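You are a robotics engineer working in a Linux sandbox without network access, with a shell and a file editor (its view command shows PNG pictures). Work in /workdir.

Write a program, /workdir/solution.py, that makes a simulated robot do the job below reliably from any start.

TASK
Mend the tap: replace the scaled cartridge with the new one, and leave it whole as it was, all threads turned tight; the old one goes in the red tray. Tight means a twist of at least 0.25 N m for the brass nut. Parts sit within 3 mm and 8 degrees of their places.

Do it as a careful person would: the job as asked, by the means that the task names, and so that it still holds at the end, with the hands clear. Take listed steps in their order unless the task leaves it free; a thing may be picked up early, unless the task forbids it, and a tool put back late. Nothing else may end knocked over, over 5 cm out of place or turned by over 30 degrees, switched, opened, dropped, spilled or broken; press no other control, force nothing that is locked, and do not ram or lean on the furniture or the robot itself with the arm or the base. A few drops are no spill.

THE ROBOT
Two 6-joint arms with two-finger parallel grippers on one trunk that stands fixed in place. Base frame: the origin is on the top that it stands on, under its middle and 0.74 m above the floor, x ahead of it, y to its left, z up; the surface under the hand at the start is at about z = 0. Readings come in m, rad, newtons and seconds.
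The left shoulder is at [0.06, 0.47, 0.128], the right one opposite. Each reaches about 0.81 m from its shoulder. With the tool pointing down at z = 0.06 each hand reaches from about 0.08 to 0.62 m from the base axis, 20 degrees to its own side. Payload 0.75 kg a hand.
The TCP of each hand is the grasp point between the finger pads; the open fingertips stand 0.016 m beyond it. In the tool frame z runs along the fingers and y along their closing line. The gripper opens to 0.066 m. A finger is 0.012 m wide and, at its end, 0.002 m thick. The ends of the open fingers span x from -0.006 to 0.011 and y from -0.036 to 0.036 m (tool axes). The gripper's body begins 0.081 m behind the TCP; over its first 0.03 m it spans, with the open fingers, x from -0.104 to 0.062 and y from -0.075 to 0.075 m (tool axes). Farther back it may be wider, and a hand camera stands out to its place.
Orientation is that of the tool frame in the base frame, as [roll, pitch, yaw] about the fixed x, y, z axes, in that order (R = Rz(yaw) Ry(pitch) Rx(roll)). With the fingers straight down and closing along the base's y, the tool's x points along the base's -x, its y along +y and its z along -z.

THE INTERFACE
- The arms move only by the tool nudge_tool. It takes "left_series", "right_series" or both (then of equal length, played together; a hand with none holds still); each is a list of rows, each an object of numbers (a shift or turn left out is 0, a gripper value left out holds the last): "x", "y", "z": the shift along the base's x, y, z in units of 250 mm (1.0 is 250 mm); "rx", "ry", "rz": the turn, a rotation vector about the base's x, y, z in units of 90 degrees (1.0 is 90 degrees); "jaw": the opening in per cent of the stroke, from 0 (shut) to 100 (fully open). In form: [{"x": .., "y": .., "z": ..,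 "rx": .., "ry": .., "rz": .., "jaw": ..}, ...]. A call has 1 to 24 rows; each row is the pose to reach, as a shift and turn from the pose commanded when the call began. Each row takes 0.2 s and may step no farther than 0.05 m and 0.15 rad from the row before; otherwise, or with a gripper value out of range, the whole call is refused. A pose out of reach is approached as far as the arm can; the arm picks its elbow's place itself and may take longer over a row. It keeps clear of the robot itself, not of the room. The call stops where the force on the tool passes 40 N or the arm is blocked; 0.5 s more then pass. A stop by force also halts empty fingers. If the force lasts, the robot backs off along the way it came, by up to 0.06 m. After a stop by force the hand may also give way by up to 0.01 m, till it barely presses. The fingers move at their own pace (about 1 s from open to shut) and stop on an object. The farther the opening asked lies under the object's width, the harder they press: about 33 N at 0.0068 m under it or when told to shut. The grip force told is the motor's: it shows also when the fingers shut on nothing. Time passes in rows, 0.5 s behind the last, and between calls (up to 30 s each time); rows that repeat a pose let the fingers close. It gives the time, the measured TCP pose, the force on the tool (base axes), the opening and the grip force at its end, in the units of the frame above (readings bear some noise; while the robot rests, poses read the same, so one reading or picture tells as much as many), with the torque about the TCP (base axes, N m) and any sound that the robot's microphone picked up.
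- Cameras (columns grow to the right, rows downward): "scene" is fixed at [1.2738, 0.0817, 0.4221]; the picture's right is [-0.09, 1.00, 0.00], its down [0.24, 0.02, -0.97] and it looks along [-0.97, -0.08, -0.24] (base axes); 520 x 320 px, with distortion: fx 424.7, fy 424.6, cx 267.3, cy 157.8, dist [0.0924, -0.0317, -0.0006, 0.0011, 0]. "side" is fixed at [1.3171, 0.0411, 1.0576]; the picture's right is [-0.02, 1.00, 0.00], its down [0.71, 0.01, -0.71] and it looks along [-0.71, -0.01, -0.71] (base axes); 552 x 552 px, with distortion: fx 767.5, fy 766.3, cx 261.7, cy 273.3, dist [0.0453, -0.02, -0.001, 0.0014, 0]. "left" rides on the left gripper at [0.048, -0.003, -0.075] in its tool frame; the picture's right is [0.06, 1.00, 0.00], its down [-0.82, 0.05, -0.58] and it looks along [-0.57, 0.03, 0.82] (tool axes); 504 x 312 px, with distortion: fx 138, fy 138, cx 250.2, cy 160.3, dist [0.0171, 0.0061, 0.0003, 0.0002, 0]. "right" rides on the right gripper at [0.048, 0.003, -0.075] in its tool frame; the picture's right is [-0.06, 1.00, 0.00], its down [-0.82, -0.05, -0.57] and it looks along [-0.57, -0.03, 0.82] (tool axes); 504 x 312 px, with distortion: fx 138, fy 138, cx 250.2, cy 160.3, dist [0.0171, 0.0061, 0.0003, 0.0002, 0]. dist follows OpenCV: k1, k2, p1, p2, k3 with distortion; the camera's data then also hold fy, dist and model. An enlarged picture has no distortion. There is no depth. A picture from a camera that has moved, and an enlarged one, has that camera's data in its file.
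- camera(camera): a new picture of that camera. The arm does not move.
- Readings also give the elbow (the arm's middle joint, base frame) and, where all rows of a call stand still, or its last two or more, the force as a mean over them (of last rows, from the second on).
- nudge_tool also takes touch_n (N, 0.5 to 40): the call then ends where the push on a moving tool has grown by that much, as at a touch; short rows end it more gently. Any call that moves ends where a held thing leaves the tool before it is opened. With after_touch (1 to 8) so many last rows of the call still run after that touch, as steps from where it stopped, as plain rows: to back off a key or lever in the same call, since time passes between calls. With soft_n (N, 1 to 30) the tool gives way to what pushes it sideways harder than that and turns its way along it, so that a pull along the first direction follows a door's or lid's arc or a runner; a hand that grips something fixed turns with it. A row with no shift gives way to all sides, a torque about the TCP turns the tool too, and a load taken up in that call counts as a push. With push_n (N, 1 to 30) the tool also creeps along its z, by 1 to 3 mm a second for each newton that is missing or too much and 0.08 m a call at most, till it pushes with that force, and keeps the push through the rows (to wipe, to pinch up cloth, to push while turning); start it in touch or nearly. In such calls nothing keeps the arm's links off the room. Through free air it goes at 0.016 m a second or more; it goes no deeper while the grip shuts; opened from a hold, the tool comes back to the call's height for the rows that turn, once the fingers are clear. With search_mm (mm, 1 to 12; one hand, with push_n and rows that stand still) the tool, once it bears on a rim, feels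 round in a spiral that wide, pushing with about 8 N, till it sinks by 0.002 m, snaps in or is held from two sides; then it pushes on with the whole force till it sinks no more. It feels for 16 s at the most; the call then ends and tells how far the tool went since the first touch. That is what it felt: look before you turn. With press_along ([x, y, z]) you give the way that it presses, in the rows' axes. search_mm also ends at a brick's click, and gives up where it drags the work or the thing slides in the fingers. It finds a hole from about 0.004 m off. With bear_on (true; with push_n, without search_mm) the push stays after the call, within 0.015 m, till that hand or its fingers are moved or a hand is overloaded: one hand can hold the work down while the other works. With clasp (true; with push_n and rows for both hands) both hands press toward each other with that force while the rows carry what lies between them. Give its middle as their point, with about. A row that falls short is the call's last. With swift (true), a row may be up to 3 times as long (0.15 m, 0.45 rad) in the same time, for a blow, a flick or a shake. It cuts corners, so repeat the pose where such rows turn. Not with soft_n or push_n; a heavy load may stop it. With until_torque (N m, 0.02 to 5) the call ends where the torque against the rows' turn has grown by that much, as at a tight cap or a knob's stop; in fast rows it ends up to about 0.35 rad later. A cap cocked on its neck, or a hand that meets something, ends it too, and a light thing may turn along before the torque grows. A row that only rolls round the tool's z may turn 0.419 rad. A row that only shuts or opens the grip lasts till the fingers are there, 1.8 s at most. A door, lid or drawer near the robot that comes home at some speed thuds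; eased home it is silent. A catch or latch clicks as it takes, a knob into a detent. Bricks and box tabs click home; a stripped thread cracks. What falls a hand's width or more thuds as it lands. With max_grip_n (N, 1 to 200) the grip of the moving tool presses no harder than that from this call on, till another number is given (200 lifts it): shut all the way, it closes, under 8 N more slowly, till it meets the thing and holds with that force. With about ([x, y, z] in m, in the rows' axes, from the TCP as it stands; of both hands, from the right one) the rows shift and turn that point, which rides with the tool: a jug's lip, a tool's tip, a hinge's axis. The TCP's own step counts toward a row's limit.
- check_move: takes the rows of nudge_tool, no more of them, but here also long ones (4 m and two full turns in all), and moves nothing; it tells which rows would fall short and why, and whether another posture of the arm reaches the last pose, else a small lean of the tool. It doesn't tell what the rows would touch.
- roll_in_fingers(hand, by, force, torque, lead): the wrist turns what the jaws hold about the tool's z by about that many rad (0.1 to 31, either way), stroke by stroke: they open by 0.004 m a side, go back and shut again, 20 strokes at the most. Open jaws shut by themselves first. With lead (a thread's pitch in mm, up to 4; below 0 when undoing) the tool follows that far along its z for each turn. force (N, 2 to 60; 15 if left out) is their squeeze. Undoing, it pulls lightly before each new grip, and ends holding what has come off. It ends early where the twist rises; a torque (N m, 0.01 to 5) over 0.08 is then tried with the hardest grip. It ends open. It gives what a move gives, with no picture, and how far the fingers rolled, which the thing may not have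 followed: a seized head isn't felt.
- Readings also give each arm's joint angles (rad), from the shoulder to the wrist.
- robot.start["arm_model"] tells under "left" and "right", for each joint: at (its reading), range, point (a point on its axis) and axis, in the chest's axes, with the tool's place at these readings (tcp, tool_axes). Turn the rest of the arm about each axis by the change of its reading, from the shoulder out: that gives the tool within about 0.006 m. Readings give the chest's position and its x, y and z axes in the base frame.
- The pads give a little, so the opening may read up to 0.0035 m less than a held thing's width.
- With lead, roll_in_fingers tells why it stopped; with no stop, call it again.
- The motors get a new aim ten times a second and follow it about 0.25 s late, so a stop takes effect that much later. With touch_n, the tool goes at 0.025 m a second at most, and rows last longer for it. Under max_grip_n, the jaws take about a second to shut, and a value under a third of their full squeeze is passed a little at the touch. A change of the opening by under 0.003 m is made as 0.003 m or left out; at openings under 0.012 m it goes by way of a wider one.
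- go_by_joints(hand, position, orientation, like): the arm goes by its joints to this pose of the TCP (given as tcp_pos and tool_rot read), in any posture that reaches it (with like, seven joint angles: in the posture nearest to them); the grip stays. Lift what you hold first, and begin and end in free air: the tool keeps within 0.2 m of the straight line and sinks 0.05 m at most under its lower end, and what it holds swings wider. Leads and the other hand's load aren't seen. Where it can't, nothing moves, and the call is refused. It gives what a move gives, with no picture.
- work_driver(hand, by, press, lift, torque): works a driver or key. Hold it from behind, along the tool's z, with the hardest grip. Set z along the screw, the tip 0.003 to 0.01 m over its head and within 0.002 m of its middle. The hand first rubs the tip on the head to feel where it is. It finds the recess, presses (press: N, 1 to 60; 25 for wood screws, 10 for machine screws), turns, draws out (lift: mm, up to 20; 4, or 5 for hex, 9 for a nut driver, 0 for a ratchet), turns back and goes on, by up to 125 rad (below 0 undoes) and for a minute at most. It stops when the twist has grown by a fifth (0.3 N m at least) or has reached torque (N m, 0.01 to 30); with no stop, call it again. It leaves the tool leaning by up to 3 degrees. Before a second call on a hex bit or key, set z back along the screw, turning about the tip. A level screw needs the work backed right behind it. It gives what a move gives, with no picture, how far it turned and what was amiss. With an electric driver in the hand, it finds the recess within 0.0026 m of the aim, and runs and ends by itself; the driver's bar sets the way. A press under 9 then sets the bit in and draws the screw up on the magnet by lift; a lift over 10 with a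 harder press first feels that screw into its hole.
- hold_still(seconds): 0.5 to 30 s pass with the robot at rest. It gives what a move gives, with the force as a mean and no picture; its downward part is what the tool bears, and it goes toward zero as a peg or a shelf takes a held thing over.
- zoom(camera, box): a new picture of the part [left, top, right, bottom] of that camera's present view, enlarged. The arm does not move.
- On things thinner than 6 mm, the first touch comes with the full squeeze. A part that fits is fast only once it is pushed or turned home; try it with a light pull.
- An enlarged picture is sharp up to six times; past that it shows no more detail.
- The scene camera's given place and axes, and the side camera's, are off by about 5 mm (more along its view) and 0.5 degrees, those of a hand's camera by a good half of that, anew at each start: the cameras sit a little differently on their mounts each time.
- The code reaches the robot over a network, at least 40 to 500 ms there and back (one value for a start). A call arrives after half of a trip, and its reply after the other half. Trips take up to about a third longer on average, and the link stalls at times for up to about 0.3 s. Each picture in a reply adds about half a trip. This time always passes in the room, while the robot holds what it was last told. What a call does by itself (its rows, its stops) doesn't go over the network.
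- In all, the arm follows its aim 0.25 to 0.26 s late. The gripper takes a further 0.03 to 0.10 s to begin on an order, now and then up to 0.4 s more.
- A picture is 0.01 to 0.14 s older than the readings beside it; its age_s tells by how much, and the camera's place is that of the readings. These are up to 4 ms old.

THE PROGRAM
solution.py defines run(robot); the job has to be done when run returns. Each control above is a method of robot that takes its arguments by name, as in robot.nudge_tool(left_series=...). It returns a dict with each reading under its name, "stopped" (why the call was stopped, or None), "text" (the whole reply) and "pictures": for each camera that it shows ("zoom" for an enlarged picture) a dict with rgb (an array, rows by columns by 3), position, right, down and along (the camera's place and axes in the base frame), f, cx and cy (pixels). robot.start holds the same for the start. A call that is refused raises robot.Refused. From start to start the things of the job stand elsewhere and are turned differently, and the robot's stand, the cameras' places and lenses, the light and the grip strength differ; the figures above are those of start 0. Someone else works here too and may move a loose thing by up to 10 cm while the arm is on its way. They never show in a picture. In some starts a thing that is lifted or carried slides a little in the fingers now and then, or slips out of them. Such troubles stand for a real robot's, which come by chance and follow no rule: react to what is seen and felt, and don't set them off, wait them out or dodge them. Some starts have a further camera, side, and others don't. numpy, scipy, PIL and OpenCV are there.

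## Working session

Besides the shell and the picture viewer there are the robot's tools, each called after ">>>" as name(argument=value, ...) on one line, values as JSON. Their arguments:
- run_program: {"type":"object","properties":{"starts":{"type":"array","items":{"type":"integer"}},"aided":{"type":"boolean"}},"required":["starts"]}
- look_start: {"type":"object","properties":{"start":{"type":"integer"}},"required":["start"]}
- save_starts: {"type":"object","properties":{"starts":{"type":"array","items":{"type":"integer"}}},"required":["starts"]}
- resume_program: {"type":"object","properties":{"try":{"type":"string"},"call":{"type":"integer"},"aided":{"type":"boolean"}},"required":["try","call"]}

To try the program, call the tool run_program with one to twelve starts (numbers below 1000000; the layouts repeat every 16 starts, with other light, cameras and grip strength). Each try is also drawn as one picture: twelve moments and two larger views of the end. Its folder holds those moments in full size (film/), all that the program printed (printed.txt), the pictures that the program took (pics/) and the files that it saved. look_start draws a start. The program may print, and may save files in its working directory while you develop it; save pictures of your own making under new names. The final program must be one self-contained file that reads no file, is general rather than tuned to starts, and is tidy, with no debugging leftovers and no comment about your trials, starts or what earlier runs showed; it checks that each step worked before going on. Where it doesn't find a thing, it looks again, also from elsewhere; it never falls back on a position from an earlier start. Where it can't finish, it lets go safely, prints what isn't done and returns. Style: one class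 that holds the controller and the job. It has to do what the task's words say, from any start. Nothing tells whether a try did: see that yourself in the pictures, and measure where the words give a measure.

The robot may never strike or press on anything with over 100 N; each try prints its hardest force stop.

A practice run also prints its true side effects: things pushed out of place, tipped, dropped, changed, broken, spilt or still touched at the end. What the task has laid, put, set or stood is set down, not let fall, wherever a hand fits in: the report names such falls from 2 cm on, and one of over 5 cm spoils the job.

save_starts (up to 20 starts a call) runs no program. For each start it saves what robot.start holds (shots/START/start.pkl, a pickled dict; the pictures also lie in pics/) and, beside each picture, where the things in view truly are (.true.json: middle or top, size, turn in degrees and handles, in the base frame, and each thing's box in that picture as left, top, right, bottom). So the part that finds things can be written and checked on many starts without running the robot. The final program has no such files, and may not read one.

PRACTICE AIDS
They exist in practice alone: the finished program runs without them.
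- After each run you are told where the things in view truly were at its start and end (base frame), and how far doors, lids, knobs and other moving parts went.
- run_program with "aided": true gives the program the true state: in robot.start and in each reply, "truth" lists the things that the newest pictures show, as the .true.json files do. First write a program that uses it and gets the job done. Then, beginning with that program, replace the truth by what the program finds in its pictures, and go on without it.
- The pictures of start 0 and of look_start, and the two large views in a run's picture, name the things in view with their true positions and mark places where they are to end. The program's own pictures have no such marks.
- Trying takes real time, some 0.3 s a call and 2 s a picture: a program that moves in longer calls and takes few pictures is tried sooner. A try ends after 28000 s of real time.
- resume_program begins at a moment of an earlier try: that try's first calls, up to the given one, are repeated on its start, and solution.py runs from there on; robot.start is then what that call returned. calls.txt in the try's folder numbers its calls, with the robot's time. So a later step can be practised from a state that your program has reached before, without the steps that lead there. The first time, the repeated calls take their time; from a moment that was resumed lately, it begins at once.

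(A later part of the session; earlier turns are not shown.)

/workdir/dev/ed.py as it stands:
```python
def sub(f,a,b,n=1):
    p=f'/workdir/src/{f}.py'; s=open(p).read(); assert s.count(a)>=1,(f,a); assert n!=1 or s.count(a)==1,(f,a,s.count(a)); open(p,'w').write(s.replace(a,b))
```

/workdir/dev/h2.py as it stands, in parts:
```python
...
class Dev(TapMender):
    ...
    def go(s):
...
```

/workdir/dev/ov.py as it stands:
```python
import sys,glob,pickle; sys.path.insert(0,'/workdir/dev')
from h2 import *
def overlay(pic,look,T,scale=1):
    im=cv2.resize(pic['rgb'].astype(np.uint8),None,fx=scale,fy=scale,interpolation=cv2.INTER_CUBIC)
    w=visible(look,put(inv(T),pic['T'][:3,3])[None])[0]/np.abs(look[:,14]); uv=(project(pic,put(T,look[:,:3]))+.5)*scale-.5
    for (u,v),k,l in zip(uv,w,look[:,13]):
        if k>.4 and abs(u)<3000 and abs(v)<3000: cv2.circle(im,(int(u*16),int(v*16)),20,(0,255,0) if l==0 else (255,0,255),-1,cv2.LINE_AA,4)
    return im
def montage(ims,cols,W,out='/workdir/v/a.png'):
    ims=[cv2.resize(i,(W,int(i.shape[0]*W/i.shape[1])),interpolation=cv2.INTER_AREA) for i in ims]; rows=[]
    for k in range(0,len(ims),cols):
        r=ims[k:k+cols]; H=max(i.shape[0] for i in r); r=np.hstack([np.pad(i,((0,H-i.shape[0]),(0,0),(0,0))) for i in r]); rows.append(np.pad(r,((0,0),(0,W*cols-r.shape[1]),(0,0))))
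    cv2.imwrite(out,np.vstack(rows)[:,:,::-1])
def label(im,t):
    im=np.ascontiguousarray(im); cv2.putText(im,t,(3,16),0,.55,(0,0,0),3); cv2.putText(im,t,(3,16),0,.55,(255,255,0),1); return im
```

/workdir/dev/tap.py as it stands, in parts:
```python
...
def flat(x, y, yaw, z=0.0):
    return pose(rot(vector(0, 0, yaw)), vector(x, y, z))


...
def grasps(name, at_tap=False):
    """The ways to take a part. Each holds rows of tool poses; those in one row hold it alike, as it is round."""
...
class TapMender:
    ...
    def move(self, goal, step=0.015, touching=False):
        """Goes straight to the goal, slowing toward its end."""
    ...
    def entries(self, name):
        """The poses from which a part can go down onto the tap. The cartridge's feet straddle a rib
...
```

```bash
cd /workdir; cat src/4_plan.py
```

```text
    # ---- Where things are, and where there is room ----

    def where(self, box):
        return flat(*self.state[AT[box]])

    def seat(self, name):
        return lifted(self.where("plate"), PARTS[name].seat)

    def pose_of(self, name):
        if name == self.held:
            return self.tool() @ self.hold
        if name in PARTS:
            return self.seat(name) @ self.on_tap[name] if name in self.on_tap else self.loose[name]
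        return self.where("tray" if name == "tray" else "plate")

    def middle_of(self, name):
        return put(self.pose_of(name), PARTS[name].middle)

    def top_of(self, name):
        return put(self.pose_of(name), shape(name))[:, 2].max()

    def things(self, but=()):
        """The names of everything that stands on the table."""
        return [name for name in ["plate", "body", "spout", "tray", *self.on_tap, *self.loose] if name not in but]

    def bearing(self, hand, P):
        return np.arctan2(P[..., 1] - self.shoulder(hand)[1], P[..., 0] - self.shoulder(hand)[0])

    def lose(self, name):
        """Notes that the place of a part isn't known any more."""
        self.lost[name] = self.middle_of(name)
        self.loose.pop(name, None)
        self.on_tap.pop(name, None)
        self.held = None
        if name == NEW:
            self.wrong_yaw = None
        return name

    def floor(self, P):
        """The height of what a thing stands on at these places."""
        z = np.zeros(P.shape[:-1])
        for box, top in (("mat", MAT_TOP), ("plate", PLATE_TOP), ("tray", TRAY_FLOOR)):
            there = np.abs(put(inv(self.where(box)), P))
            z = np.where((there[..., 0] < BOXES[box][0] / 2) & (there[..., 1] < BOXES[box][1] / 2), top, z)
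        return z

    def landed(self, name, poses):
        """These poses of a part, brought to the height at which it touches the floor."""
        P = put(poses, shape(name)[::2])
        return lifted(poses, (self.floor(P) - P[..., 2]).max(-1))

    def stands(self, name):
        """Whether a loose part stands upright on the mat or the table."""
        T = self.loose[name]
        return T[2, 2] > 0.99 and T[2, 3] < MAT_TOP + 0.006 and self.floor(T[:3, 3]) <= MAT_TOP

    def clearance(self, P, but=(), overhang=False):
        """How far the points keep off the things, the leaflet and the robot's trunk, up to 0.04 m."""
        Q = put(inv(self.leaflet), P) - LEAFLET_SLOPE
        ups = unit(np.array([LEAFLET_SLOPE, LEAFLET_PROP]))
        outs = np.cross([[1, 0, 0], [-1, 0, 0]], ups)
        across = np.where((Q @ ups[0] > 0) & (Q @ ups[1] > 0), np.hypot(Q[..., 1], Q[..., 2]), np.maximum(Q @ outs[0], Q @ outs[1]))
        leaflet = np.maximum(across, np.abs(Q[..., 0]) - LEAFLET_WIDTH / 2 - 0.005) - 0.004
        x, y, z = np.moveaxis(P, -1, 0)
        least = np.minimum(leaflet, np.hypot(x, y) - 0.055).clip(None, 0.04)
        for name in self.things(but):
            T = self.pose_of(name)
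            low, high = put(T, shape(name)).min(0) - 0.04, put(T, shape(name)).max(0) + 0.04
            near = (x > low[0]) & (x < high[0]) & (y > low[1]) & (y < high[1]) & (z < high[2])
            Q = put(inv(T), P[near])
            least[near] = np.min([least[near]] + [distance(solid, Q, overhang or T[2, 2] < 0.9) for solid in SOLIDS[name]], 0)
        return least

    def room_around(self, name, poses, overhang=False):
        return self.clearance(put(poses, shape(name)[::2]), [name], overhang).min(-1)

    def posture(self, hand, tools):
        """For tool poses: the elbow, the wrist, its roll, and a margin that is above 0 where the arm has reach
        to spare, the elbow doesn't stick out behind and the wrist is bent downward, neither too little nor too much."""
        wrist = tools[..., :3, 3] - WRIST * tools[..., :3, 2]
        span = length(wrist - self.shoulder(hand))
        way = unit(wrist - self.shoulder(hand))
        along = (UPPER_ARM ** 2 - FOREARM ** 2 + span ** 2) / (2 * span)
        out = np.sqrt((UPPER_ARM ** 2 - along ** 2).clip(0))
        elbow = self.shoulder(hand) + way * along[..., None] + unit(UP - way * way[..., 2:]) * out[..., None]
        forearm = unit(wrist - elbow)
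        hinge = np.cross(forearm, tools[..., :3, 2])
        bend = np.arccos(dot(forearm, tools[..., :3, 2]).clip(-1, 1))
        roll = np.arctan2(dot(hinge, tools[..., :3, 0]), dot(hinge, tools[..., :3, 1]))
        downward = dot(hinge, unit(np.cross(UP, way)))
        ahead = dot(elbow - self.shoulder(hand), unit(way * [1, 1, 0]))
        return elbow, wrist, roll, np.min([0.6 - span, span - 0.18, 0.12 + ahead, 0.2 * (2.17 - bend), 0.2 * (downward - 0.2)], 0)

    def arm_room(self, hand, tools):
        """Above 0 where the arm has reach to spare and its links keep off the things. The upper arm is cranked upward."""
        elbow, wrist, _, spare = self.posture(hand, tools)
        shoulder = self.shoulder(hand)
        way = elbow - shoulder
        crank = shoulder + 0.72 * way + 0.044 * unit(np.cross(np.cross(way, UP), way))
        links = [np.linspace(a, b, 8, axis=1) for a, b in (((crank + shoulder) / 2, crank), (crank, elbow), (elbow, wrist))]
        room = self.clearance(np.hstack(links)).min(1) - self.arm_radius
        return np.min([0.5 * spare - 0.003, 0.7 * room, 2 * room], 0)

    def off_floor(self, tools, opening):
        """Above 0 where the hand keeps off the floor: the fingertips barely, the rest well."""
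        P = put(tools, hand_points(opening))
        return (P[..., 2] - self.floor(P) + 0.1 * hand_points(opening)[:, 2]).min(-1) - 0.001

    def ease(self, hand, tools, opening=JAW, but=(), overhang=False):
        """Above 0 for tool poses that the hand can take; the higher, the roomier and plainer."""
        _, _, roll, spare = self.posture(hand, tools)
        lean = np.arccos(-tools[..., 2, 2].clip(-1, 1))
        margin = np.minimum(spare, 0.1 * np.minimum(ROLL_LIMIT - np.abs(roll), 1.15 - lean))
        for room in (lambda T: self.arm_room(hand, T),
                     lambda T: np.where(self.off_floor(T, opening) > 0, 1, -0.01),
                     lambda T: self.clearance(put(T, hand_points(opening)), but, overhang).min(1) - 0.003):
            able = margin > -0.005
            margin[able] = np.minimum(margin[able], room(tools[able]))
        effort = 0.005 * lean + 0.0004 * np.abs(roll) + 0.003 * np.abs(tools[..., 2, 1])
        return np.where(margin > 0, np.minimum(margin, 0.01) + 0.01 - effort, margin)

    def passage(self, tools):
        """Above 0 if the hand and what it holds pass well clear of everything along these poses."""
        P = put(tools, np.vstack([hand_points(JAW)] + ([put(self.hold, shape(self.held))] if self.held else [])))
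        room = np.minimum(self.clearance(P), P[..., 2] - MAT_TOP).min(1)
        near = np.minimum(length(tools[:, :3, 3] - tools[0, :3, 3]), length(tools[:, :3, 3] - tools[-1, :3, 3]))
        return min((room - np.minimum(0.002 + 0.5 * near, 0.02)).min(), self.arm_room(self.hand, tools).min() + 0.001)

    # ---- Choosing how to take a part and where to set it down ----

    def free_places(self, name, attitude, step=0.01):
        """The poses in which a part can rest in that attitude on the mat, or on the table just behind and beside it."""
        upright, radius = not any(attitude), SOLIDS[name][0][4]
        corner = np.array(BOXES["mat"][:2]) / 2 - radius - 0.004
        spots = put(self.where("mat"), grid(*[np.arange(end + 0.12, -end, -step) for end in corner], [0]))
        under = self.floor(spots[:, None] + circle(radius + (0.002 if upright else 0.015), 0, 8))
        spots = spots[(np.ptp(under, axis=1) == 0) & (under[:, 0] <= MAT_TOP) & (length(spots - self.shoulder(self.worker)) < 0.68)]
        poses = self.resting(name, attitude, spots)
        return poses[self.room_around(name, poses) > (0.008 if upright else 0.02)]

    def resting(self, name, attitude, spots):
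        """The poses of a part in that attitude on the floor over these spots, turned all ways round."""
        R = rot(vector(0, 0, self.state[AT["plate"]][2] + around(12))) @ tilted(attitude)
        return self.landed(name, pose(R, spots[:, None] - R @ (PARTS[name].middle * UP)).reshape(-1, 4, 4))

    def berths(self, name):
        """Yields the poses in which a part may be let go, with their costs, one attitude after the other."""
        if name == OLD:
            for attitude in PARTS[name].attitudes:
                poses = self.resting(name, attitude, put(self.where("tray"), grid(*[np.linspace(-0.024, 0.024, 7)] * 2, [0])))
                room = self.room_around(name, poses)
                if (room > 0.003).any():
                    yield poses[room > 0.003], 0.3 * (0.03 - room[room > 0.003])
        for attitude in PARTS[name].attitudes:
            poses = self.free_places(name, attitude, 0.02 if any(attitude) else 0.01)
            ease = self.ease_after(name, poses) if len(poses) else np.zeros(0)
            able = ease > -0.002
            if able.any():
                yield poses[able], self.crowding(name, poses[able]) - ease[able]

    def ease_after(self, name, poses):
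        """How easily a part let go in these poses is taken again: upright, by the working hand, and the new
        cartridge as it has to be held at the tap; else by either hand, from as near its top as may be."""
        if name == NEW and poses[0, 2, 2] > 0.99:
            tools = grasps(name, True)[0].tool[:, 0]
            at_tap = self.ease(self.worker, self.entries(name)[:, None] @ tools, but=PARTS).max(0)
            return self.ease(self.worker, poses[:, None] @ tools[np.argsort(-at_tap)[:4]], but=[name]).max(1)
        if poses[0, 2, 2] > np.cos(1):
            P = poses[:, None, :3, 3] * [1, 1, 0] + PARTS[name].grips[0][0] + self.floor(poses[:, :3, 3])[:, None, None] * UP
            tools = down(P, self.bearing(self.worker, P) + np.array([0, 0, 1.5, -1.5]), np.array([0.1, 0.25, 0, 0]))
            return self.ease(self.worker, tools, but=[name]).max(1)
        tools = np.vstack([tools.reshape(-1, 4, 4) for tools, _ in grasps(name)])
        there = poses[0] @ tools
        fit = (there[:, 2, 2] < -np.cos(0.85)) & (self.off_floor(there, JAW) > 0)
        cost = tools[:, 2, 2] + np.abs(there[:, 2, 1]) + 20 * self.sag(name, poses[0], tools)
        tools = tools[np.argsort(np.where(fit, cost, 9))[:4]]
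        return np.max([self.ease(hand, poses[:, None] @ tools, but=[name]).max(1) for hand in self.arms], 0)

    @staticmethod
    def sag(name, T, tools):
        """The arm with which the weight of a part at T twists it between the pads."""
        return length(((put(tools, PAD * UP) - PARTS[name].middle) @ T[:3, :3].T)[..., :2])

    def crowding(self, name, poses):
        """The cost of these poses for a loose part: it had best stand free on the mat near the tap,
        and take up little of the room that the parts still on the tap will need."""
        P = poses[:, :3, 3]
        cost = 0.004 * (self.floor(P) < MAT_TOP) + 0.005 * length(P - self.where("plate")[:3, 3])
        cost += 0.3 * (0.03 - self.room_around(name, poses)).clip(0)
        if OLD in self.on_tap and name != "nut":
            tools = self.free_places("dome", (0, 0), 0.02) @ down(PARTS["dome"].middle, 0, 0.15)
            spots = np.unique(tools[self.ease(self.worker, tools, but=[name, "lever"]) > 0, :3, 3].round(2) * [1, 1, 0], axis=0)
            covered = np.any([distance(solid, put(inv(poses), spots)) < 0.045 for solid in SOLIDS[name]], 0)
            cost += 0.015 * covered.sum(1) / max(len(spots), 1)
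        return cost

    @staticmethod
    def spun(name, targets, tool):
        """Tilted targets for a round part, spun about its axis so that the tool is as upright as may be."""
        if PARTS[name].period == TURN or targets[0, 2, 2] > 0.99:
            return targets
        return targets @ flat(0, 0, -np.arctan2(tool[1, 2], tool[0, 2]))

    def best_target(self, hand, name, grasp, targets, cost=0.0):
        """The merit of the best of the target poses for a part so held (above 0 if the hand gets there), and that pose."""
        targets = self.spun(name, targets, grasp.tool)
        ease = self.ease(hand, targets @ grasp.tool, opening_for(grasp.width), [name])
        merit = np.where(ease > 0, 1 + ease - cost, ease)
        return merit.max(), targets[merit.argmax()]

    def best_grasp(self, hand, name, source, ways, targets, cost=0.0):
        """The merit of the best of these ways to take a part at source and bring it to a target, and that grasp."""
        choices, merits = [], [(-np.inf, None)]
        for tools, width in ways:
            ease = self.ease(hand, source @ tools, opening_for(width), [name], overhang=True)
            pinching = self.clearance(put(source @ tools, hand_points(width)[hand_points(width)[:, 2] > -0.02]), [name], True).min(-1) < 0
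            ease[pinching] = ease[pinching].clip(None, -0.01)
            unseen = 0.003 * np.abs(tools[..., 0, 1]) * (name == "lever")  # a finger would hide the handle
            ease -= (ease > 0) * np.minimum(0.2 * self.sag(name, source, tools) + unseen, 0.9 * ease)
            for row in np.flatnonzero(ease.max(1) > -0.005):
                tool = tools[row, ease[row].argmax()]
                if self.off_floor(self.spun(name, targets[:1], tool) @ tool, opening_for(width)) > -0.004:
                    choices.append((ease[row].max(), Grasp(tool, width)))
        for ease, grasp in sorted(choices, key=lambda choice: -choice[0])[:60]:
            if ease < min(merits[0][0], 0) or sum(merit > 0 for merit, _ in merits) > 9:
                break
            merit = self.best_target(hand, name, grasp, targets, cost)[0]
            merits.append((ease + merit if min(ease, merit) > 0 else min(ease, merit), grasp))
            merits.sort(key=lambda pair: -pair[0])
        return merits[0]

    def entries(self, name):
        """The poses from which a part can go down onto the tap. The cartridge's feet straddle a rib
        only one way round: if it stands upright in the tap and yet too high, it goes in a quarter turn on."""
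        part, plate = PARTS[name], self.where("plate")
        yaws = around(round(TURN / part.period) if part.period else 12)
        if name == NEW and self.wrong_yaw is not None:
            yaws = yaws[np.abs(np.sin(yaws - self.wrong_yaw)) > 0.7]
        return plate @ flat(0, 0, yaws, part.entry + 0.005)

    def way_to_tap(self, name):
        """The grasp by which the working hand can carry a loose part straight to the tap, or None."""
        source = self.loose[name]
        merit, grasp = self.best_grasp(self.worker, name, source, grasps(name, True), self.entries(name))
        return grasp if merit > -0.002 and source[2, 2] > 0.9 else None

    def way_to_berth(self, name, hands, source, ways):
        """The hand and the grasp by which a part at source gets to the best kind of berth that it can."""
        found, merit = [], -np.inf
        for poses, cost in self.berths(name):
            few = some(poses, 1200)
            found += [(*self.best_grasp(hand, name, source, ways, poses[few], cost[few]), hand) for hand in hands]
            merit, grasp, hand = max(found, key=lambda way: way[0] + 0.003 * (way[0] > 0 and way[2] == self.worker))
            if merit > -0.002:
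                break
        if merit < -0.005:
            raise GiveUp(f"no hand can get at the {name}")
        return hand, grasp

    def berth(self):
        """Where to set down the held part, as it is held."""
        found = []
        for poses, cost in self.berths(self.held):
            found.append(self.best_target(self.hand, self.held, Grasp(inv(self.hold), self.held_width), poses, cost))
            if found[-1][0] > -0.003:
                break
        return max(found, key=lambda pair: pair[0])[1]

    def way_out(self, name):
        """The shift that frees a part just taken: upward, or sideways from under the spout."""
        T, others = self.pose_of(name), self.things(["spout"])
        P = put(T, shape(name))
        if not ((self.clearance(P, others) < 0.002) & (self.clearance(P, others, True) > 0.002)).any():
            return 0.015 * UP
        shifts = np.vstack([circle(far, 0.004, 16) for far in (0.02, 0.04, 0.06, 0.08)])
        along = self.room_around(name, pose(p=np.linspace(0.003 * UP, shifts, 6)) @ T, True).min(0)
        after = self.room_around(name, pose(p=shifts) @ T) - 0.004
        hand = self.ease(self.hand, pose(p=shifts) @ self.tool(), self.held_width)
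        return shifts[(along.clip(None, 0.002) + after.clip(None, 0) + hand.clip(None, 0) - 0.01 * length(shifts)).argmax()]
```

```bash
cd /workdir/dev; cp -r ../src ../src_042; cp tap.py tap_042.py; grep -n "entries(" ../src/*.py p1.py p2.py drop.py | cut -c1-170; grep -n "def around" -A3 ../src/*.py; python3 - <<'E'
from ed import sub
sub('4_plan','''        """The poses from which a part can go down onto the tap. The cartridge's feet straddle a rib
        only one way round: if it stands upright in the tap and yet too high, it goes in a quarter turn on."""''',
'''        """The poses from which a part can go down onto the tap, with their costs: the dome had best be turned as it was.
        The cartridge's feet straddle a rib only one way round: if it stood too high in the tap, it goes in a quarter turn on."""''')
sub('4_plan','''        return plate @ flat(0, 0, yaws, part.entry + 0.005)
''','''        return plate @ flat(0, 0, yaws, part.entry + 0.005), 0.005 * (name == "dome") * (yaws != 0)
''')
sub('4_plan','''self.entries(name)[:, None] @ tools''','''self.entries(name)[0][:, None] @ tools''')
sub('4_plan','''grasps(name, True), self.entries(name))''','''grasps(name, True), *self.entries(name))''')
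sub('6_job','''self.held_width), self.entries(name))''','''self.held_width), *self.entries(name))''')
sub('6_job','''[self.worker], self.entries(name)[0], grasps''','''[self.worker], self.entries(name)[0][0], grasps''')
sub('6_job','''        """Lifts what the fingers grip toward the goal; tells whether it came along freely."""
        self.move(goal, 0.008, touching=True)''','''        """Slowly lifts what the fingers grip toward the goal; tells whether it came along freely."""
        self.move(goal, 0.003, touching=True)''')
E
../build.sh; cat > ../solution.py <<'E'
import sys; sys.path.insert(0,'/workdir/dev')
from h2 import *
def run(robot): Dev(robot).go()
E
cat p1.py
```

```text
../src/4_plan.py:167:            at_tap = self.ease(self.worker, self.entries(name)[:, None] @ tools, but=PARTS).max(0)
../src/4_plan.py:233:    def entries(self, name):
../src/4_plan.py:245:        merit, grasp = self.best_grasp(self.worker, name, source, grasps(name, True), self.entries(name))
../src/6_job.py:173:        merit, entry = self.best_target(self.hand, name, Grasp(inv(self.hold), self.held_width), self.entries(name))
../src/6_job.py:276:            grasp = self.way_to_berth(name, [self.worker], self.entries(name)[0], grasps(name, True))[1]
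p1.py:33:    g=b.way_to_berth(name,[b.worker],b.entries(name)[0],grasps(name,True))[1]; b.hand=b.worker
p1.py:34:    e=b.ease(b.hand,(b.entries(name)[0]@g.tool)[None],opening_for(g.width),[name])[0]; b.pick_up(name,g); return b.set_down(),e
../src/1_head.py:186:def around(n):
../src/1_head.py-187-    return np.arange(n) * TURN / n
../src/1_head.py-188-
../src/1_head.py-189-
1863 ../dev/tap.py
# offline: the whole sequence of places on every layout
from ov import *
from s1 import load
LAY=[0,1,2,3,4,5,6,23,8,9,10,11,12,13,14,15]
def setup(n):
    b,tr=load(n); T=flat(*tr['cover dome']['centre'][:2],np.radians(tr['tap body']['yaw']))
    for box,m in(('plate',[0,0,0]),('mat',[.015,-.005,0]),('tray',[-.175,.025,0])): b.state[AT[box]]=*put(T,m)[:2],yaw_of(T)
    l=tr['tap leaflet']; b.leaflet=flat(*l['centre'][:2],np.radians(l['yaw']))@pose(p=[0,-.0965,0])
    b.worker=b.hand=min(b.arms,key=lambda h:length(b.shoulder(h)-T[:3,3])); c=tr['new cartridge']
    R=rot([0,0,np.radians(c['yaw'] if c['tilt']<45 else {9:37,15:22}[n%16])])@rot([0,np.pi/2*(c['tilt']>45),0]); b.loose[NEW]=b.landed(NEW,pose(R,c['centre'])@pose(p=[0,0,-.031]))
    return b,T
def draw(im,b,T,name,col,tool=None):
    px=lambda P:tuple(((put(inv(T),P)[:2]*[1,-1]+[.25,.24])*1e3).astype(int))
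    for so in SOLIDS[name]: cv2.polylines(im,[cv2.convexHull(np.array([px(p) for p in put(b.pose_of(name),outline(so))]))],True,col,2)
    if tool is not None:
        for s in(-1,1): cv2.line(im,px(put(tool,[-.006,s*.035,.008])),px(put(tool,[.006,s*.035,.008])),col,2)
        cv2.line(im,px(put(tool,[0,0,0])),px(put(tool,[0,0,-.1])),col,1)
def fake(b,T,log,im=None):
    ln=lambda t:np.arccos(-t[2,2])
    def pick(name,g):
        tool=b.pose_of(name)@g.tool; log.append(f'{b.hand[0]}{g.width*1e3:.0f} {ln(tool):.2f}/{abs(tool[2,1]):.1f}')
        if im is not None: draw(im,b,T,name,(90,90,200),tool)
        b.loose.pop(name,0); b.on_tap.pop(name,0); b.held=name; b.hold=inv(g.tool); b.held_width=g.width; b.tool=lambda:tool
    def setd():
        t=b.berth(); name=b.held; tool=t@inv(b.hold); e=b.ease(b.hand,tool[None],opening_for(b.held_width))[0]; b.held=None; tilt=np.arccos(t[2,2].clip(-1,1))
        if tilt<1: t=b.landed(name,flat(*t[:2,3],yaw_of(t)))
        b.loose[name]=t; log.append(f'>{tilt:.1f} {ln(tool):.2f} e{e*1e3:.0f}'); return tool
    def over(h): b.hand=h
    def intray(name):
        there=put(inv(b.where('tray'))@b.loose[name],shape(name)); return (np.abs(there[:,:2])<np.array(BOXES['tray'][:2])/2).all() and there[:,2].min()<TRAY_FLOOR+.005
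    b.pick_up,b.set_down,b.take_over,b.in_tray=pick,setd,over,intray
def off(b,name):
    g=b.way_to_berth(name,[b.worker],b.entries(name)[0],grasps(name,True))[1]; b.hand=b.worker
    e=b.ease(b.hand,(b.entries(name)[0]@g.tool)[None],opening_for(g.width),[name])[0]; b.pick_up(name,g); return b.set_down(),e
def play(n):
    b,T=setup(n); im=np.full((440,640,3),60,np.uint8); px=lambda P:tuple(((put(inv(T),P)[:2]*[1,-1]+[.25,.24])*1e3).astype(int))
    cv2.rectangle(im,(180,185),(320,295),(200,200,200)); cv2.rectangle(im,(15,135),(515,355),(100,100,255)); cv2.line(im,px(put(b.leaflet,[-.21,0,0])),px(put(b.leaflet,[.21,0,0])),(255,255,255),2)
    log=[]; t=time.time(); fake(b,T,log,im)
    try:
        b.stow(NEW); draw(im,b,T,NEW,(80,160,255))
        for name,col in(('lever',(255,255,255)),('dome',(0,230,0)),('nut',(230,180,0)),(OLD,(230,60,60))):
            log.append('|'); tool,e=off(b,name); log.append(f't{e*1e3:.0f}'); draw(im,b,T,name,col,tool); b.stow(name)
        log.append('| back')
        for name in(NEW,'nut','dome','lever'):
            if not b.way_to_tap(name): b.stow(name)
            g=b.way_to_tap(name); log.append(f'{np.arccos(-g.tool[2,2]):.2f}'); b.loose.pop(name); b.on_tap[name]=np.eye(4)
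    except (GiveUp,Retry) as e: log.append('FAIL '+str(e))
    print(n,' '.join(log),'%.0fs'%(time.time()-t),flush=True)
    return label(im,str(n))
if __name__=='__main__':
    from multiprocessing import Pool
    montage(Pool(2).map(play,[int(a) for a in sys.argv[1:]] or LAY),4,480)
```

```bash
cd /workdir/dev; sed -i 's/b.entries(name)\[0\]/b.entries(name)[0][0]/g' p1.py
```

```text
(no output)
```

>>> run_program(starts=[211,212,215,216,217,218,219,220,222,223,229,230], aided=true)

```text
start 211: the program ran to its end; ended at 794 s after 424 calls; force stops 0; side effects: none; picture: runs/046_start211/film.png
truly, at the start (base frame, m): new cartridge middle [0.342, 0.089, 0.039], turned -152.0 degrees; cover dome middle [0.453, -0.092, 0.104], turned 135.0 degrees; tap lever middle [0.427, -0.066, 0.14], turned 135.0 degrees; red tray top [0.559, -0.233, 0.012], turned 135.0 degrees; tap leaflet middle [0.2, -0.191, 0.133], turned 139.0 degrees; tap body middle [0.433, -0.072, 0.054], turned 135.0 degrees; blue work mat middle [0.445, -0.078, 0.004], turned 135.0 degrees; red tray middle [0.559, -0.233, 0.018], turned 135.0 degrees
truly, at the end (base frame, m): new cartridge middle [0.453, -0.092, 0.105], turned 135.0 degrees; cover dome middle [0.454, -0.092, 0.104], turned 137.0 degrees; tap lever middle [0.428, -0.066, 0.14], turned 134.0 degrees; scaled cartridge middle [0.554, -0.241, 0.043], turned 105.0 degrees; red tray top [0.559, -0.233, 0.012], turned 135.0 degrees; tap leaflet middle [0.2, -0.191, 0.133], turned 139.0 degrees; yellow t-shirt middle [0.348, -0.652, 0.036], its own corners (two of the hem, then the upper outer ends) [[0.398, -0.581, 0.006], [0.357, -0.649, 0.005], [0.244, -0.616, 0.005], [0.441, -0.664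, 0.005]], the middle of its top edge [0.265, -0.696, 0.006], 20% lying open; tap body middle [0.433, -0.072, 0.054], turned 135.0 degrees; washing tub middle [0.342, -0.645, 0.043], turned 135.0 degrees; red tray middle [0.559, -0.233, 0.018], turned 135.0 degrees
The tap is mended.
[424 794s] end; cpu 66 s

start 212: the program ran to its end; ended at 739 s after 426 calls; force stops 0; side effects: none; picture: runs/046_start212/film.png
truly, at the start (base frame, m): new cartridge middle [0.303, -0.01, 0.039], turned 111.0 degrees; cover dome middle [0.453, -0.092, 0.104], turned 135.0 degrees; tap lever middle [0.427, -0.066, 0.14], turned 135.0 degrees; red tray top [0.559, -0.233, 0.012], turned 135.0 degrees; tap leaflet middle [0.179, -0.222, 0.133], turned 132.0 degrees; tap body middle [0.433, -0.072, 0.054], turned 135.0 degrees; blue work mat middle [0.445, -0.078, 0.004], turned 135.0 degrees; red tray middle [0.559, -0.233, 0.018], turned 135.0 degrees
truly, at the end (base frame, m): new cartridge middle [0.453, -0.093, 0.105], turned 135.0 degrees; cover dome middle [0.453, -0.092, 0.104], turned 134.0 degrees; tap lever middle [0.428, -0.066, 0.14], turned 133.0 degrees; scaled cartridge middle [0.556, -0.242, 0.043], turned 105.0 degrees; red tray top [0.559, -0.233, 0.012], turned 135.0 degrees; tap leaflet middle [0.179, -0.222, 0.133], turned 132.0 degrees; charcoal towel middle [0.089, -0.709, 0.408], its own corners [[0.239, -0.838, 0.268], [-0.034, -0.573, 0.265], [-0.056, -0.581, 0.271], [0.202, -0.849, 0.265]], 9% lying open; yellow t-shirt middle [0.348, -0.652, 0.036], its own corners (two of the hem, then the upper outer ends) [[0.398, -0.581, 0.006], [0.357, -0.649, 0.005], [0.244, -0.616, 0.005], [0.441, -0.664, 0.005]], the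 middle of its top edge [0.265, -0.696, 0.006], 20% lying open; tap body middle [0.433, -0.073, 0.054], turned 135.0 degrees; washing tub middle [0.342, -0.645, 0.043], turned 135.0 degrees; red tray middle [0.559, -0.233, 0.018], turned 135.0 degrees
the new cartridge sits too high
The tap is mended.
[426 739s] end; cpu 54 s

start 215: the program ran to its end; ended at 956 s after 516 calls; force stops 0; side effects: none; picture: runs/046_start215/film.png
truly, at the start (base frame, m): new cartridge middle [0.408, 0.084, 0.039], turned 116.0 degrees; cover dome middle [0.453, -0.092, 0.104], turned 135.0 degrees; tap lever middle [0.427, -0.066, 0.14], turned 135.0 degrees; red tray top [0.559, -0.233, 0.012], turned 135.0 degrees; tap leaflet middle [0.205, -0.2, 0.133], turned 135.0 degrees; tap body middle [0.433, -0.072, 0.054], turned 135.0 degrees; blue work mat middle [0.445, -0.078, 0.004], turned 135.0 degrees; red tray middle [0.559, -0.233, 0.018], turned 135.0 degrees
truly, at the end (base frame, m): new cartridge middle [0.453, -0.092, 0.105], turned 135.0 degrees; cover dome middle [0.453, -0.092, 0.104], turned 134.0 degrees; tap lever middle [0.427, -0.067, 0.14], turned 135.0 degrees; scaled cartridge middle [0.555, -0.238, 0.043], turned 105.0 degrees; red tray top [0.559, -0.233, 0.012], turned 135.0 degrees; tap leaflet middle [0.205, -0.2, 0.133], turned 135.0 degrees; tap body middle [0.433, -0.072, 0.054], turned 134.0 degrees; yellow t-shirt middle [0.348, -0.652, 0.036], its own corners (two of the hem, then the upper outer ends) [[0.398, -0.581, 0.006], [0.357, -0.649, 0.005], [0.244, -0.616, 0.005], [0.441, -0.664, 0.005]], the middle of its top edge [0.265, -0.696, 0.006], 20% lying open; washing tub middle [0.342, -0.645, 0.043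], turned 135.0 degrees; red tray middle [0.559, -0.233, 0.018], turned 135.0 degrees
the new cartridge isn't where it was
the new cartridge sits too high
The tap is mended.
[516 955s] end; cpu 67 s

start 216: the program ran to its end; ended at 804 s after 487 calls; force stops 0; side effects: none; picture: runs/046_start216/film.png
truly, at the start (base frame, m): new cartridge middle [0.344, 0.16, 0.039], turned 40.0 degrees; cover dome middle [0.453, -0.092, 0.104], turned 135.0 degrees; tap lever middle [0.427, -0.066, 0.14], turned 135.0 degrees; red tray top [0.559, -0.233, 0.012], turned 135.0 degrees; tap leaflet middle [0.214, -0.208, 0.133], turned 131.0 degrees; tap body middle [0.433, -0.072, 0.054], turned 135.0 degrees; blue work mat middle [0.445, -0.078, 0.004], turned 135.0 degrees; red tray middle [0.559, -0.233, 0.018], turned 135.0 degrees
truly, at the end (base frame, m): new cartridge middle [0.452, -0.091, 0.105], turned 135.0 degrees; cover dome middle [0.453, -0.091, 0.104], turned 137.0 degrees; tap lever middle [0.428, -0.066, 0.14], turned 135.0 degrees; scaled cartridge middle [0.553, -0.238, 0.043], turned 105.0 degrees; red tray top [0.559, -0.233, 0.012], turned 135.0 degrees; tap leaflet middle [0.214, -0.208, 0.133], turned 131.0 degrees; charcoal towel middle [0.089, -0.709, 0.408], its own corners [[0.239, -0.838, 0.268], [-0.034, -0.573, 0.265], [-0.056, -0.581, 0.271], [0.202, -0.849, 0.265]], 9% lying open; yellow t-shirt middle [0.348, -0.652, 0.036], its own corners (two of the hem, then the upper outer ends) [[0.398, -0.581, 0.006], [0.357, -0.649, 0.005], [0.244, -0.616, 0.005], [0.441, -0.664, 0.005]], the middle of its top edge [0.265, -0.696, 0.006], 20% lying open; washing tub middle [0.342, -0.645, 0.043], turned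 135.0 degrees; tap body middle [0.433, -0.072, 0.054], turned 135.0 degrees; red tray middle [0.559, -0.233, 0.018], turned 135.0 degrees
the new cartridge slipped out of the fingers
The tap is mended.
[487 804s] end; cpu 81 s

start 217: the program ran to its end; ended at 818 s after 436 calls; force stops 0; side effects: none; picture: runs/046_start217/film.png
truly, at the start (base frame, m): new cartridge middle [0.491, 0.108, 0.017], turned 127.0 degrees; cover dome middle [0.453, -0.092, 0.104], turned 135.0 degrees; tap lever middle [0.427, -0.066, 0.14], turned 135.0 degrees; red tray top [0.559, -0.233, 0.012], turned 135.0 degrees; tap leaflet middle [0.186, -0.24, 0.133], turned 130.0 degrees; tap body middle [0.433, -0.072, 0.054], turned 135.0 degrees; blue work mat middle [0.445, -0.078, 0.004], turned 135.0 degrees; red tray middle [0.559, -0.233, 0.018], turned 135.0 degrees
truly, at the end (base frame, m): new cartridge middle [0.453, -0.092, 0.105], turned 135.0 degrees; cover dome middle [0.453, -0.092, 0.104], turned 135.0 degrees; tap lever middle [0.428, -0.066, 0.14], turned 134.0 degrees; scaled cartridge middle [0.553, -0.24, 0.043], turned 105.0 degrees; red tray top [0.559, -0.233, 0.012], turned 135.0 degrees; tap leaflet middle [0.186, -0.24, 0.133], turned 130.0 degrees; charcoal towel middle [0.089, -0.709, 0.408], its own corners [[0.239, -0.838, 0.268], [-0.034, -0.573, 0.265], [-0.056, -0.581, 0.271], [0.202, -0.849, 0.265]], 9% lying open; yellow t-shirt middle [0.348, -0.652, 0.036], its own corners (two of the hem, then the upper outer ends) [[0.398, -0.581, 0.006], [0.357, -0.649, 0.005], [0.244, -0.616, 0.005], [0.441, -0.664, 0.005]], the middle of its top edge [0.265, -0.696, 0.006], 20% lying open; tap body middle [0.433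, -0.072, 0.054], turned 135.0 degrees; washing tub middle [0.342, -0.645, 0.043], turned 135.0 degrees; red tray middle [0.559, -0.233, 0.018], turned 135.0 degrees
The tap is mended.
[436 818s] end; cpu 57 s

start 218: the program ran to its end; ended at 621 s after 403 calls; force stops 0; side effects: none; picture: runs/046_start218/film.png
truly, at the start (base frame, m): new cartridge middle [0.331, 0.025, 0.039], turned -37.0 degrees; cover dome middle [0.453, -0.092, 0.104], turned 135.0 degrees; tap lever middle [0.427, -0.066, 0.14], turned 135.0 degrees; red tray top [0.559, -0.233, 0.012], turned 135.0 degrees; tap leaflet middle [0.206, -0.248, 0.133], turned 131.0 degrees; tap body middle [0.433, -0.072, 0.054], turned 135.0 degrees; blue work mat middle [0.445, -0.078, 0.004], turned 135.0 degrees; red tray middle [0.559, -0.233, 0.018], turned 135.0 degrees
truly, at the end (base frame, m): new cartridge middle [0.453, -0.092, 0.105], turned -45.0 degrees; cover dome middle [0.453, -0.092, 0.104], turned 135.0 degrees; tap lever middle [0.427, -0.066, 0.14], turned 135.0 degrees; scaled cartridge middle [0.553, -0.239, 0.043], turned 106.0 degrees; red tray top [0.559, -0.233, 0.012], turned 135.0 degrees; tap leaflet middle [0.206, -0.248, 0.133], turned 131.0 degrees; charcoal towel middle [0.089, -0.709, 0.408], its own corners [[0.239, -0.838, 0.268], [-0.034, -0.573, 0.265], [-0.056, -0.581, 0.271], [0.202, -0.849, 0.265]], 9% lying open; yellow t-shirt middle [0.348, -0.652, 0.036], its own corners (two of the hem, then the upper outer ends) [[0.398, -0.581, 0.006], [0.357, -0.649, 0.005], [0.244, -0.616, 0.005], [0.441, -0.664, 0.005]], the middle of its top edge [0.265, -0.696, 0.006], 20% lying open; tap body middle [0.433, -0.072, 0.054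], turned 135.0 degrees; washing tub middle [0.342, -0.645, 0.043], turned 135.0 degrees; red tray middle [0.559, -0.233, 0.018], turned 135.0 degrees
The tap is mended.
[403 621s] end; cpu 54 s

start 219: the program ran to its end; ended at 743 s after 452 calls; force stops 0; side effects: none; picture: runs/046_start219/film.png
truly, at the start (base frame, m): new cartridge middle [0.448, 0.07, 0.039], turned 86.0 degrees; cover dome middle [0.453, -0.092, 0.104], turned 135.0 degrees; tap lever middle [0.427, -0.066, 0.14], turned 135.0 degrees; red tray top [0.559, -0.233, 0.012], turned 135.0 degrees; tap leaflet middle [0.189, -0.217, 0.133], turned 136.0 degrees; tap body middle [0.433, -0.072, 0.054], turned 135.0 degrees; blue work mat middle [0.445, -0.078, 0.004], turned 135.0 degrees; red tray middle [0.559, -0.233, 0.018], turned 135.0 degrees
truly, at the end (base frame, m): new cartridge middle [0.453, -0.093, 0.105], turned 135.0 degrees; cover dome middle [0.453, -0.092, 0.104], turned 135.0 degrees; tap lever middle [0.428, -0.066, 0.14], turned 133.0 degrees; scaled cartridge middle [0.554, -0.239, 0.043], turned 106.0 degrees; red tray top [0.559, -0.233, 0.012], turned 135.0 degrees; tap leaflet middle [0.189, -0.217, 0.133], turned 136.0 degrees; charcoal towel middle [0.089, -0.709, 0.408], its own corners [[0.239, -0.838, 0.268], [-0.034, -0.573, 0.265], [-0.056, -0.581, 0.271], [0.202, -0.849, 0.265]], 9% lying open; yellow t-shirt middle [0.348, -0.652, 0.036], its own corners (two of the hem, then the upper outer ends) [[0.398, -0.581, 0.006], [0.357, -0.649, 0.005], [0.244, -0.616, 0.005], [0.441, -0.664, 0.005]], the middle of its top edge [0.265, -0.696, 0.006], 20% lying open; tap body middle [0.433, -0.073, 0.054], turned 135.0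 degrees; washing tub middle [0.342, -0.645, 0.043], turned 135.0 degrees; red tray middle [0.559, -0.233, 0.018], turned 135.0 degrees
the new cartridge sits too high
The tap is mended.
[452 743s] end; cpu 60 s

start 220: the program ran to its end; ended at 841 s after 499 calls; force stops 0; side effects: none; picture: runs/046_start220/film.png
truly, at the start (base frame, m): new cartridge middle [0.331, 0.147, 0.039], turned 65.0 degrees; cover dome middle [0.453, -0.092, 0.104], turned 135.0 degrees; tap lever middle [0.427, -0.066, 0.14], turned 135.0 degrees; red tray top [0.559, -0.233, 0.012], turned 135.0 degrees; tap leaflet middle [0.196, -0.211, 0.133], turned 140.0 degrees; tap body middle [0.433, -0.072, 0.054], turned 135.0 degrees; blue work mat middle [0.445, -0.078, 0.004], turned 135.0 degrees; red tray middle [0.559, -0.233, 0.018], turned 135.0 degrees
truly, at the end (base frame, m): new cartridge middle [0.453, -0.092, 0.105], turned 135.0 degrees; cover dome middle [0.452, -0.091, 0.104], turned 135.0 degrees; tap lever middle [0.427, -0.066, 0.14], turned 135.0 degrees; scaled cartridge middle [0.554, -0.24, 0.043], turned 105.0 degrees; red tray top [0.559, -0.233, 0.012], turned 135.0 degrees; tap leaflet middle [0.196, -0.211, 0.133], turned 140.0 degrees; charcoal towel middle [0.089, -0.709, 0.408], its own corners [[0.239, -0.838, 0.268], [-0.034, -0.573, 0.265], [-0.056, -0.581, 0.271], [0.202, -0.849, 0.265]], 9% lying open; yellow t-shirt middle [0.348, -0.652, 0.036], its own corners (two of the hem, then the upper outer ends) [[0.398, -0.581, 0.006], [0.357, -0.649, 0.005], [0.244, -0.616, 0.005], [0.441, -0.664, 0.005]], the middle of its top edge [0.265, -0.696, 0.006], 20% lying open; tap body middle [0.433, -0.072, 0.054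], turned 135.0 degrees; washing tub middle [0.342, -0.645, 0.043], turned 135.0 degrees; red tray middle [0.559, -0.233, 0.018], turned 135.0 degrees
the new cartridge sits too high
the nut isn't where it was
The tap is mended.
[499 841s] end; cpu 68 s

start 222: the program ran to its end; ended at 670 s after 398 calls; force stops 0; side effects: none; picture: runs/046_start222/film.png
truly, at the start (base frame, m): new cartridge middle [0.314, 0.018, 0.039], turned -59.0 degrees; cover dome middle [0.453, -0.092, 0.104], turned 135.0 degrees; tap lever middle [0.427, -0.066, 0.14], turned 135.0 degrees; red tray top [0.559, -0.233, 0.012], turned 135.0 degrees; tap leaflet middle [0.189, -0.236, 0.133], turned 127.0 degrees; tap body middle [0.433, -0.072, 0.054], turned 135.0 degrees; blue work mat middle [0.445, -0.078, 0.004], turned 135.0 degrees; red tray middle [0.559, -0.233, 0.018], turned 135.0 degrees
truly, at the end (base frame, m): new cartridge middle [0.453, -0.091, 0.105], turned -45.0 degrees; cover dome middle [0.452, -0.092, 0.104], turned -106.0 degrees; tap lever middle [0.427, -0.066, 0.14], turned 134.0 degrees; scaled cartridge middle [0.554, -0.238, 0.043], turned 105.0 degrees; red tray top [0.559, -0.233, 0.012], turned 135.0 degrees; tap leaflet middle [0.189, -0.236, 0.133], turned 127.0 degrees; charcoal towel middle [0.089, -0.709, 0.408], its own corners [[0.239, -0.838, 0.268], [-0.034, -0.573, 0.265], [-0.055, -0.581, 0.27], [0.202, -0.849, 0.265]], 9% lying open; yellow t-shirt middle [0.348, -0.652, 0.036], its own corners (two of the hem, then the upper outer ends) [[0.398, -0.581, 0.006], [0.357, -0.649, 0.005], [0.244, -0.616, 0.005], [0.441, -0.664, 0.005]], the middle of its top edge [0.265, -0.696, 0.006], 20% lying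 open; tap body middle [0.433, -0.072, 0.054], turned 135.0 degrees; washing tub middle [0.342, -0.645, 0.043], turned 135.0 degrees; red tray middle [0.559, -0.233, 0.018], turned 135.0 degrees
The tap is mended.
[398 670s] end; cpu 53 s

start 223: the program ran to its end; ended at 959 s after 566 calls; force stops 0; side effects: none; picture: runs/046_start223/film.png
truly, at the start (base frame, m): new cartridge middle [0.448, 0.154, 0.017], turned -68.0 degrees; cover dome middle [0.453, -0.092, 0.104], turned 135.0 degrees; tap lever middle [0.427, -0.066, 0.14], turned 135.0 degrees; red tray top [0.559, -0.233, 0.012], turned 135.0 degrees; tap leaflet middle [0.212, -0.2, 0.133], turned 131.0 degrees; tap body middle [0.433, -0.072, 0.054], turned 135.0 degrees; blue work mat middle [0.445, -0.078, 0.004], turned 135.0 degrees; red tray middle [0.559, -0.233, 0.018], turned 135.0 degrees
truly, at the end (base frame, m): new cartridge middle [0.452, -0.093, 0.105], turned 135.0 degrees; cover dome middle [0.452, -0.092, 0.104], turned 135.0 degrees; tap lever middle [0.427, -0.067, 0.14], turned 135.0 degrees; scaled cartridge middle [0.553, -0.241, 0.043], turned 105.0 degrees; red tray top [0.559, -0.234, 0.012], turned 136.0 degrees; tap leaflet middle [0.206, -0.204, 0.133], turned 130.0 degrees; charcoal towel middle [0.089, -0.709, 0.408], its own corners [[0.239, -0.838, 0.268], [-0.034, -0.573, 0.265], [-0.056, -0.581, 0.271], [0.202, -0.849, 0.265]], 9% lying open; yellow t-shirt middle [0.348, -0.652, 0.036], its own corners (two of the hem, then the upper outer ends) [[0.398, -0.581, 0.006], [0.357, -0.649, 0.005], [0.244, -0.616, 0.005], [0.441, -0.664, 0.005]], the middle of its top edge [0.265, -0.696, 0.006], 20% lying open; washing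 tub middle [0.342, -0.645, 0.043], turned 135.0 degrees; tap body middle [0.432, -0.073, 0.054], turned 135.0 degrees; red tray middle [0.559, -0.234, 0.018], turned 136.0 degrees
the new cartridge slipped out of the fingers
the nut slipped out of the fingers
the lever slipped out of the fingers
The tap is mended.
[566 959s] end; cpu 101 s

start 229: the program ran to its end; ended at 625 s after 381 calls; force stops 0; side effects: none; picture: runs/046_start229/film.png
truly, at the start (base frame, m): new cartridge middle [0.356, 0.052, 0.039], turned 97.0 degrees; cover dome middle [0.262, -0.099, 0.104], turned 45.0 degrees; tap lever middle [0.287, -0.073, 0.14], turned 45.0 degrees; red tray top [0.12, -0.205, 0.012], turned 45.0 degrees; folded t-shirt middle [0.361, 0.675, 0.036], turned 46.0 degrees; tap body middle [0.281, -0.079, 0.054], turned 45.0 degrees; folded t-shirt middle [0.365, 0.667, 0.015], turned 44.0 degrees; red tray middle [0.12, -0.205, 0.018], turned 45.0 degrees; pile board middle [0.366, 0.666, 0.003], turned 45.0 degrees; blue work mat middle [0.276, -0.092, 0.004], turned 45.0 degrees; tap leaflet middle [0.226, 0.195, 0.133], turned 49.0 degrees
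truly, at the end (base frame, m): new cartridge middle [0.261, -0.099, 0.105], turned 45.0 degrees; cover dome middle [0.262, -0.1, 0.104], turned 46.0 degrees; tap lever middle [0.287, -0.073, 0.14], turned 46.0 degrees; scaled cartridge middle [0.125, -0.211, 0.043], turned 75.0 degrees; red tray top [0.12, -0.205, 0.012], turned 45.0 degrees; tap leaflet middle [0.226, 0.195, 0.133], turned 49.0 degrees; red tray middle [0.12, -0.205, 0.018], turned 45.0 degrees; tap body middle [0.281, -0.08, 0.054], turned 45.0 degrees; blue work mat middle [0.276, -0.092, 0.004], turned 45.0 degrees; folded t-shirt middle [0.361, 0.675, 0.036], turned 46.0 degrees
The tap is mended.
[381 625s] end; cpu 50 s

start 230: the program ran to its end; ended at 1229 s after 682 calls; force stops 0; side effects: none; picture: runs/046_start230/film.png
truly, at the start (base frame, m): new cartridge middle [0.426, 0.054, 0.039], turned 103.0 degrees; cover dome middle [0.262, -0.099, 0.104], turned 45.0 degrees; tap lever middle [0.287, -0.073, 0.14], turned 45.0 degrees; red tray top [0.12, -0.205, 0.012], turned 45.0 degrees; tap body middle [0.281, -0.079, 0.054], turned 45.0 degrees; folded t-shirt middle [0.361, 0.675, 0.036], turned 46.0 degrees; folded t-shirt middle [0.365, 0.667, 0.015], turned 44.0 degrees; blue work mat middle [0.276, -0.092, 0.004], turned 45.0 degrees; pile board middle [0.366, 0.666, 0.003], turned 45.0 degrees; red tray middle [0.12, -0.205, 0.018], turned 45.0 degrees; tap leaflet middle [0.21, 0.204, 0.133], turned 36.0 degrees; drawer front middle [0.298, -0.205, -0.107], turned -45.0 degrees
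truly, at the end (base frame, m): new cartridge middle [0.261, -0.099, 0.105], turned -135.0 degrees; cover dome middle [0.261, -0.099, 0.104], turned 55.0 degrees; brass nut middle [0.261, -0.099, 0.102], turned -151.0 degrees; tap lever middle [0.287, -0.073, 0.14], turned 46.0 degrees; scaled cartridge middle [0.126, -0.21, 0.043], turned 75.0 degrees; red tray top [0.12, -0.205, 0.012], turned 45.0 degrees; tap leaflet middle [0.21, 0.204, 0.133], turned 36.0 degrees; red tray middle [0.12, -0.205, 0.018], turned 45.0 degrees; tap body middle [0.281, -0.079, 0.054], turned 45.0 degrees; blue work mat middle [0.276, -0.092, 0.004], turned 45.0 degrees; folded t-shirt middle [0.361, 0.675, 0.036], turned 46.0 degrees
the lever slipped out of the fingers
the new cartridge sits too high
The tap is mended.
[682 1229s] end; cpu 205 s
```

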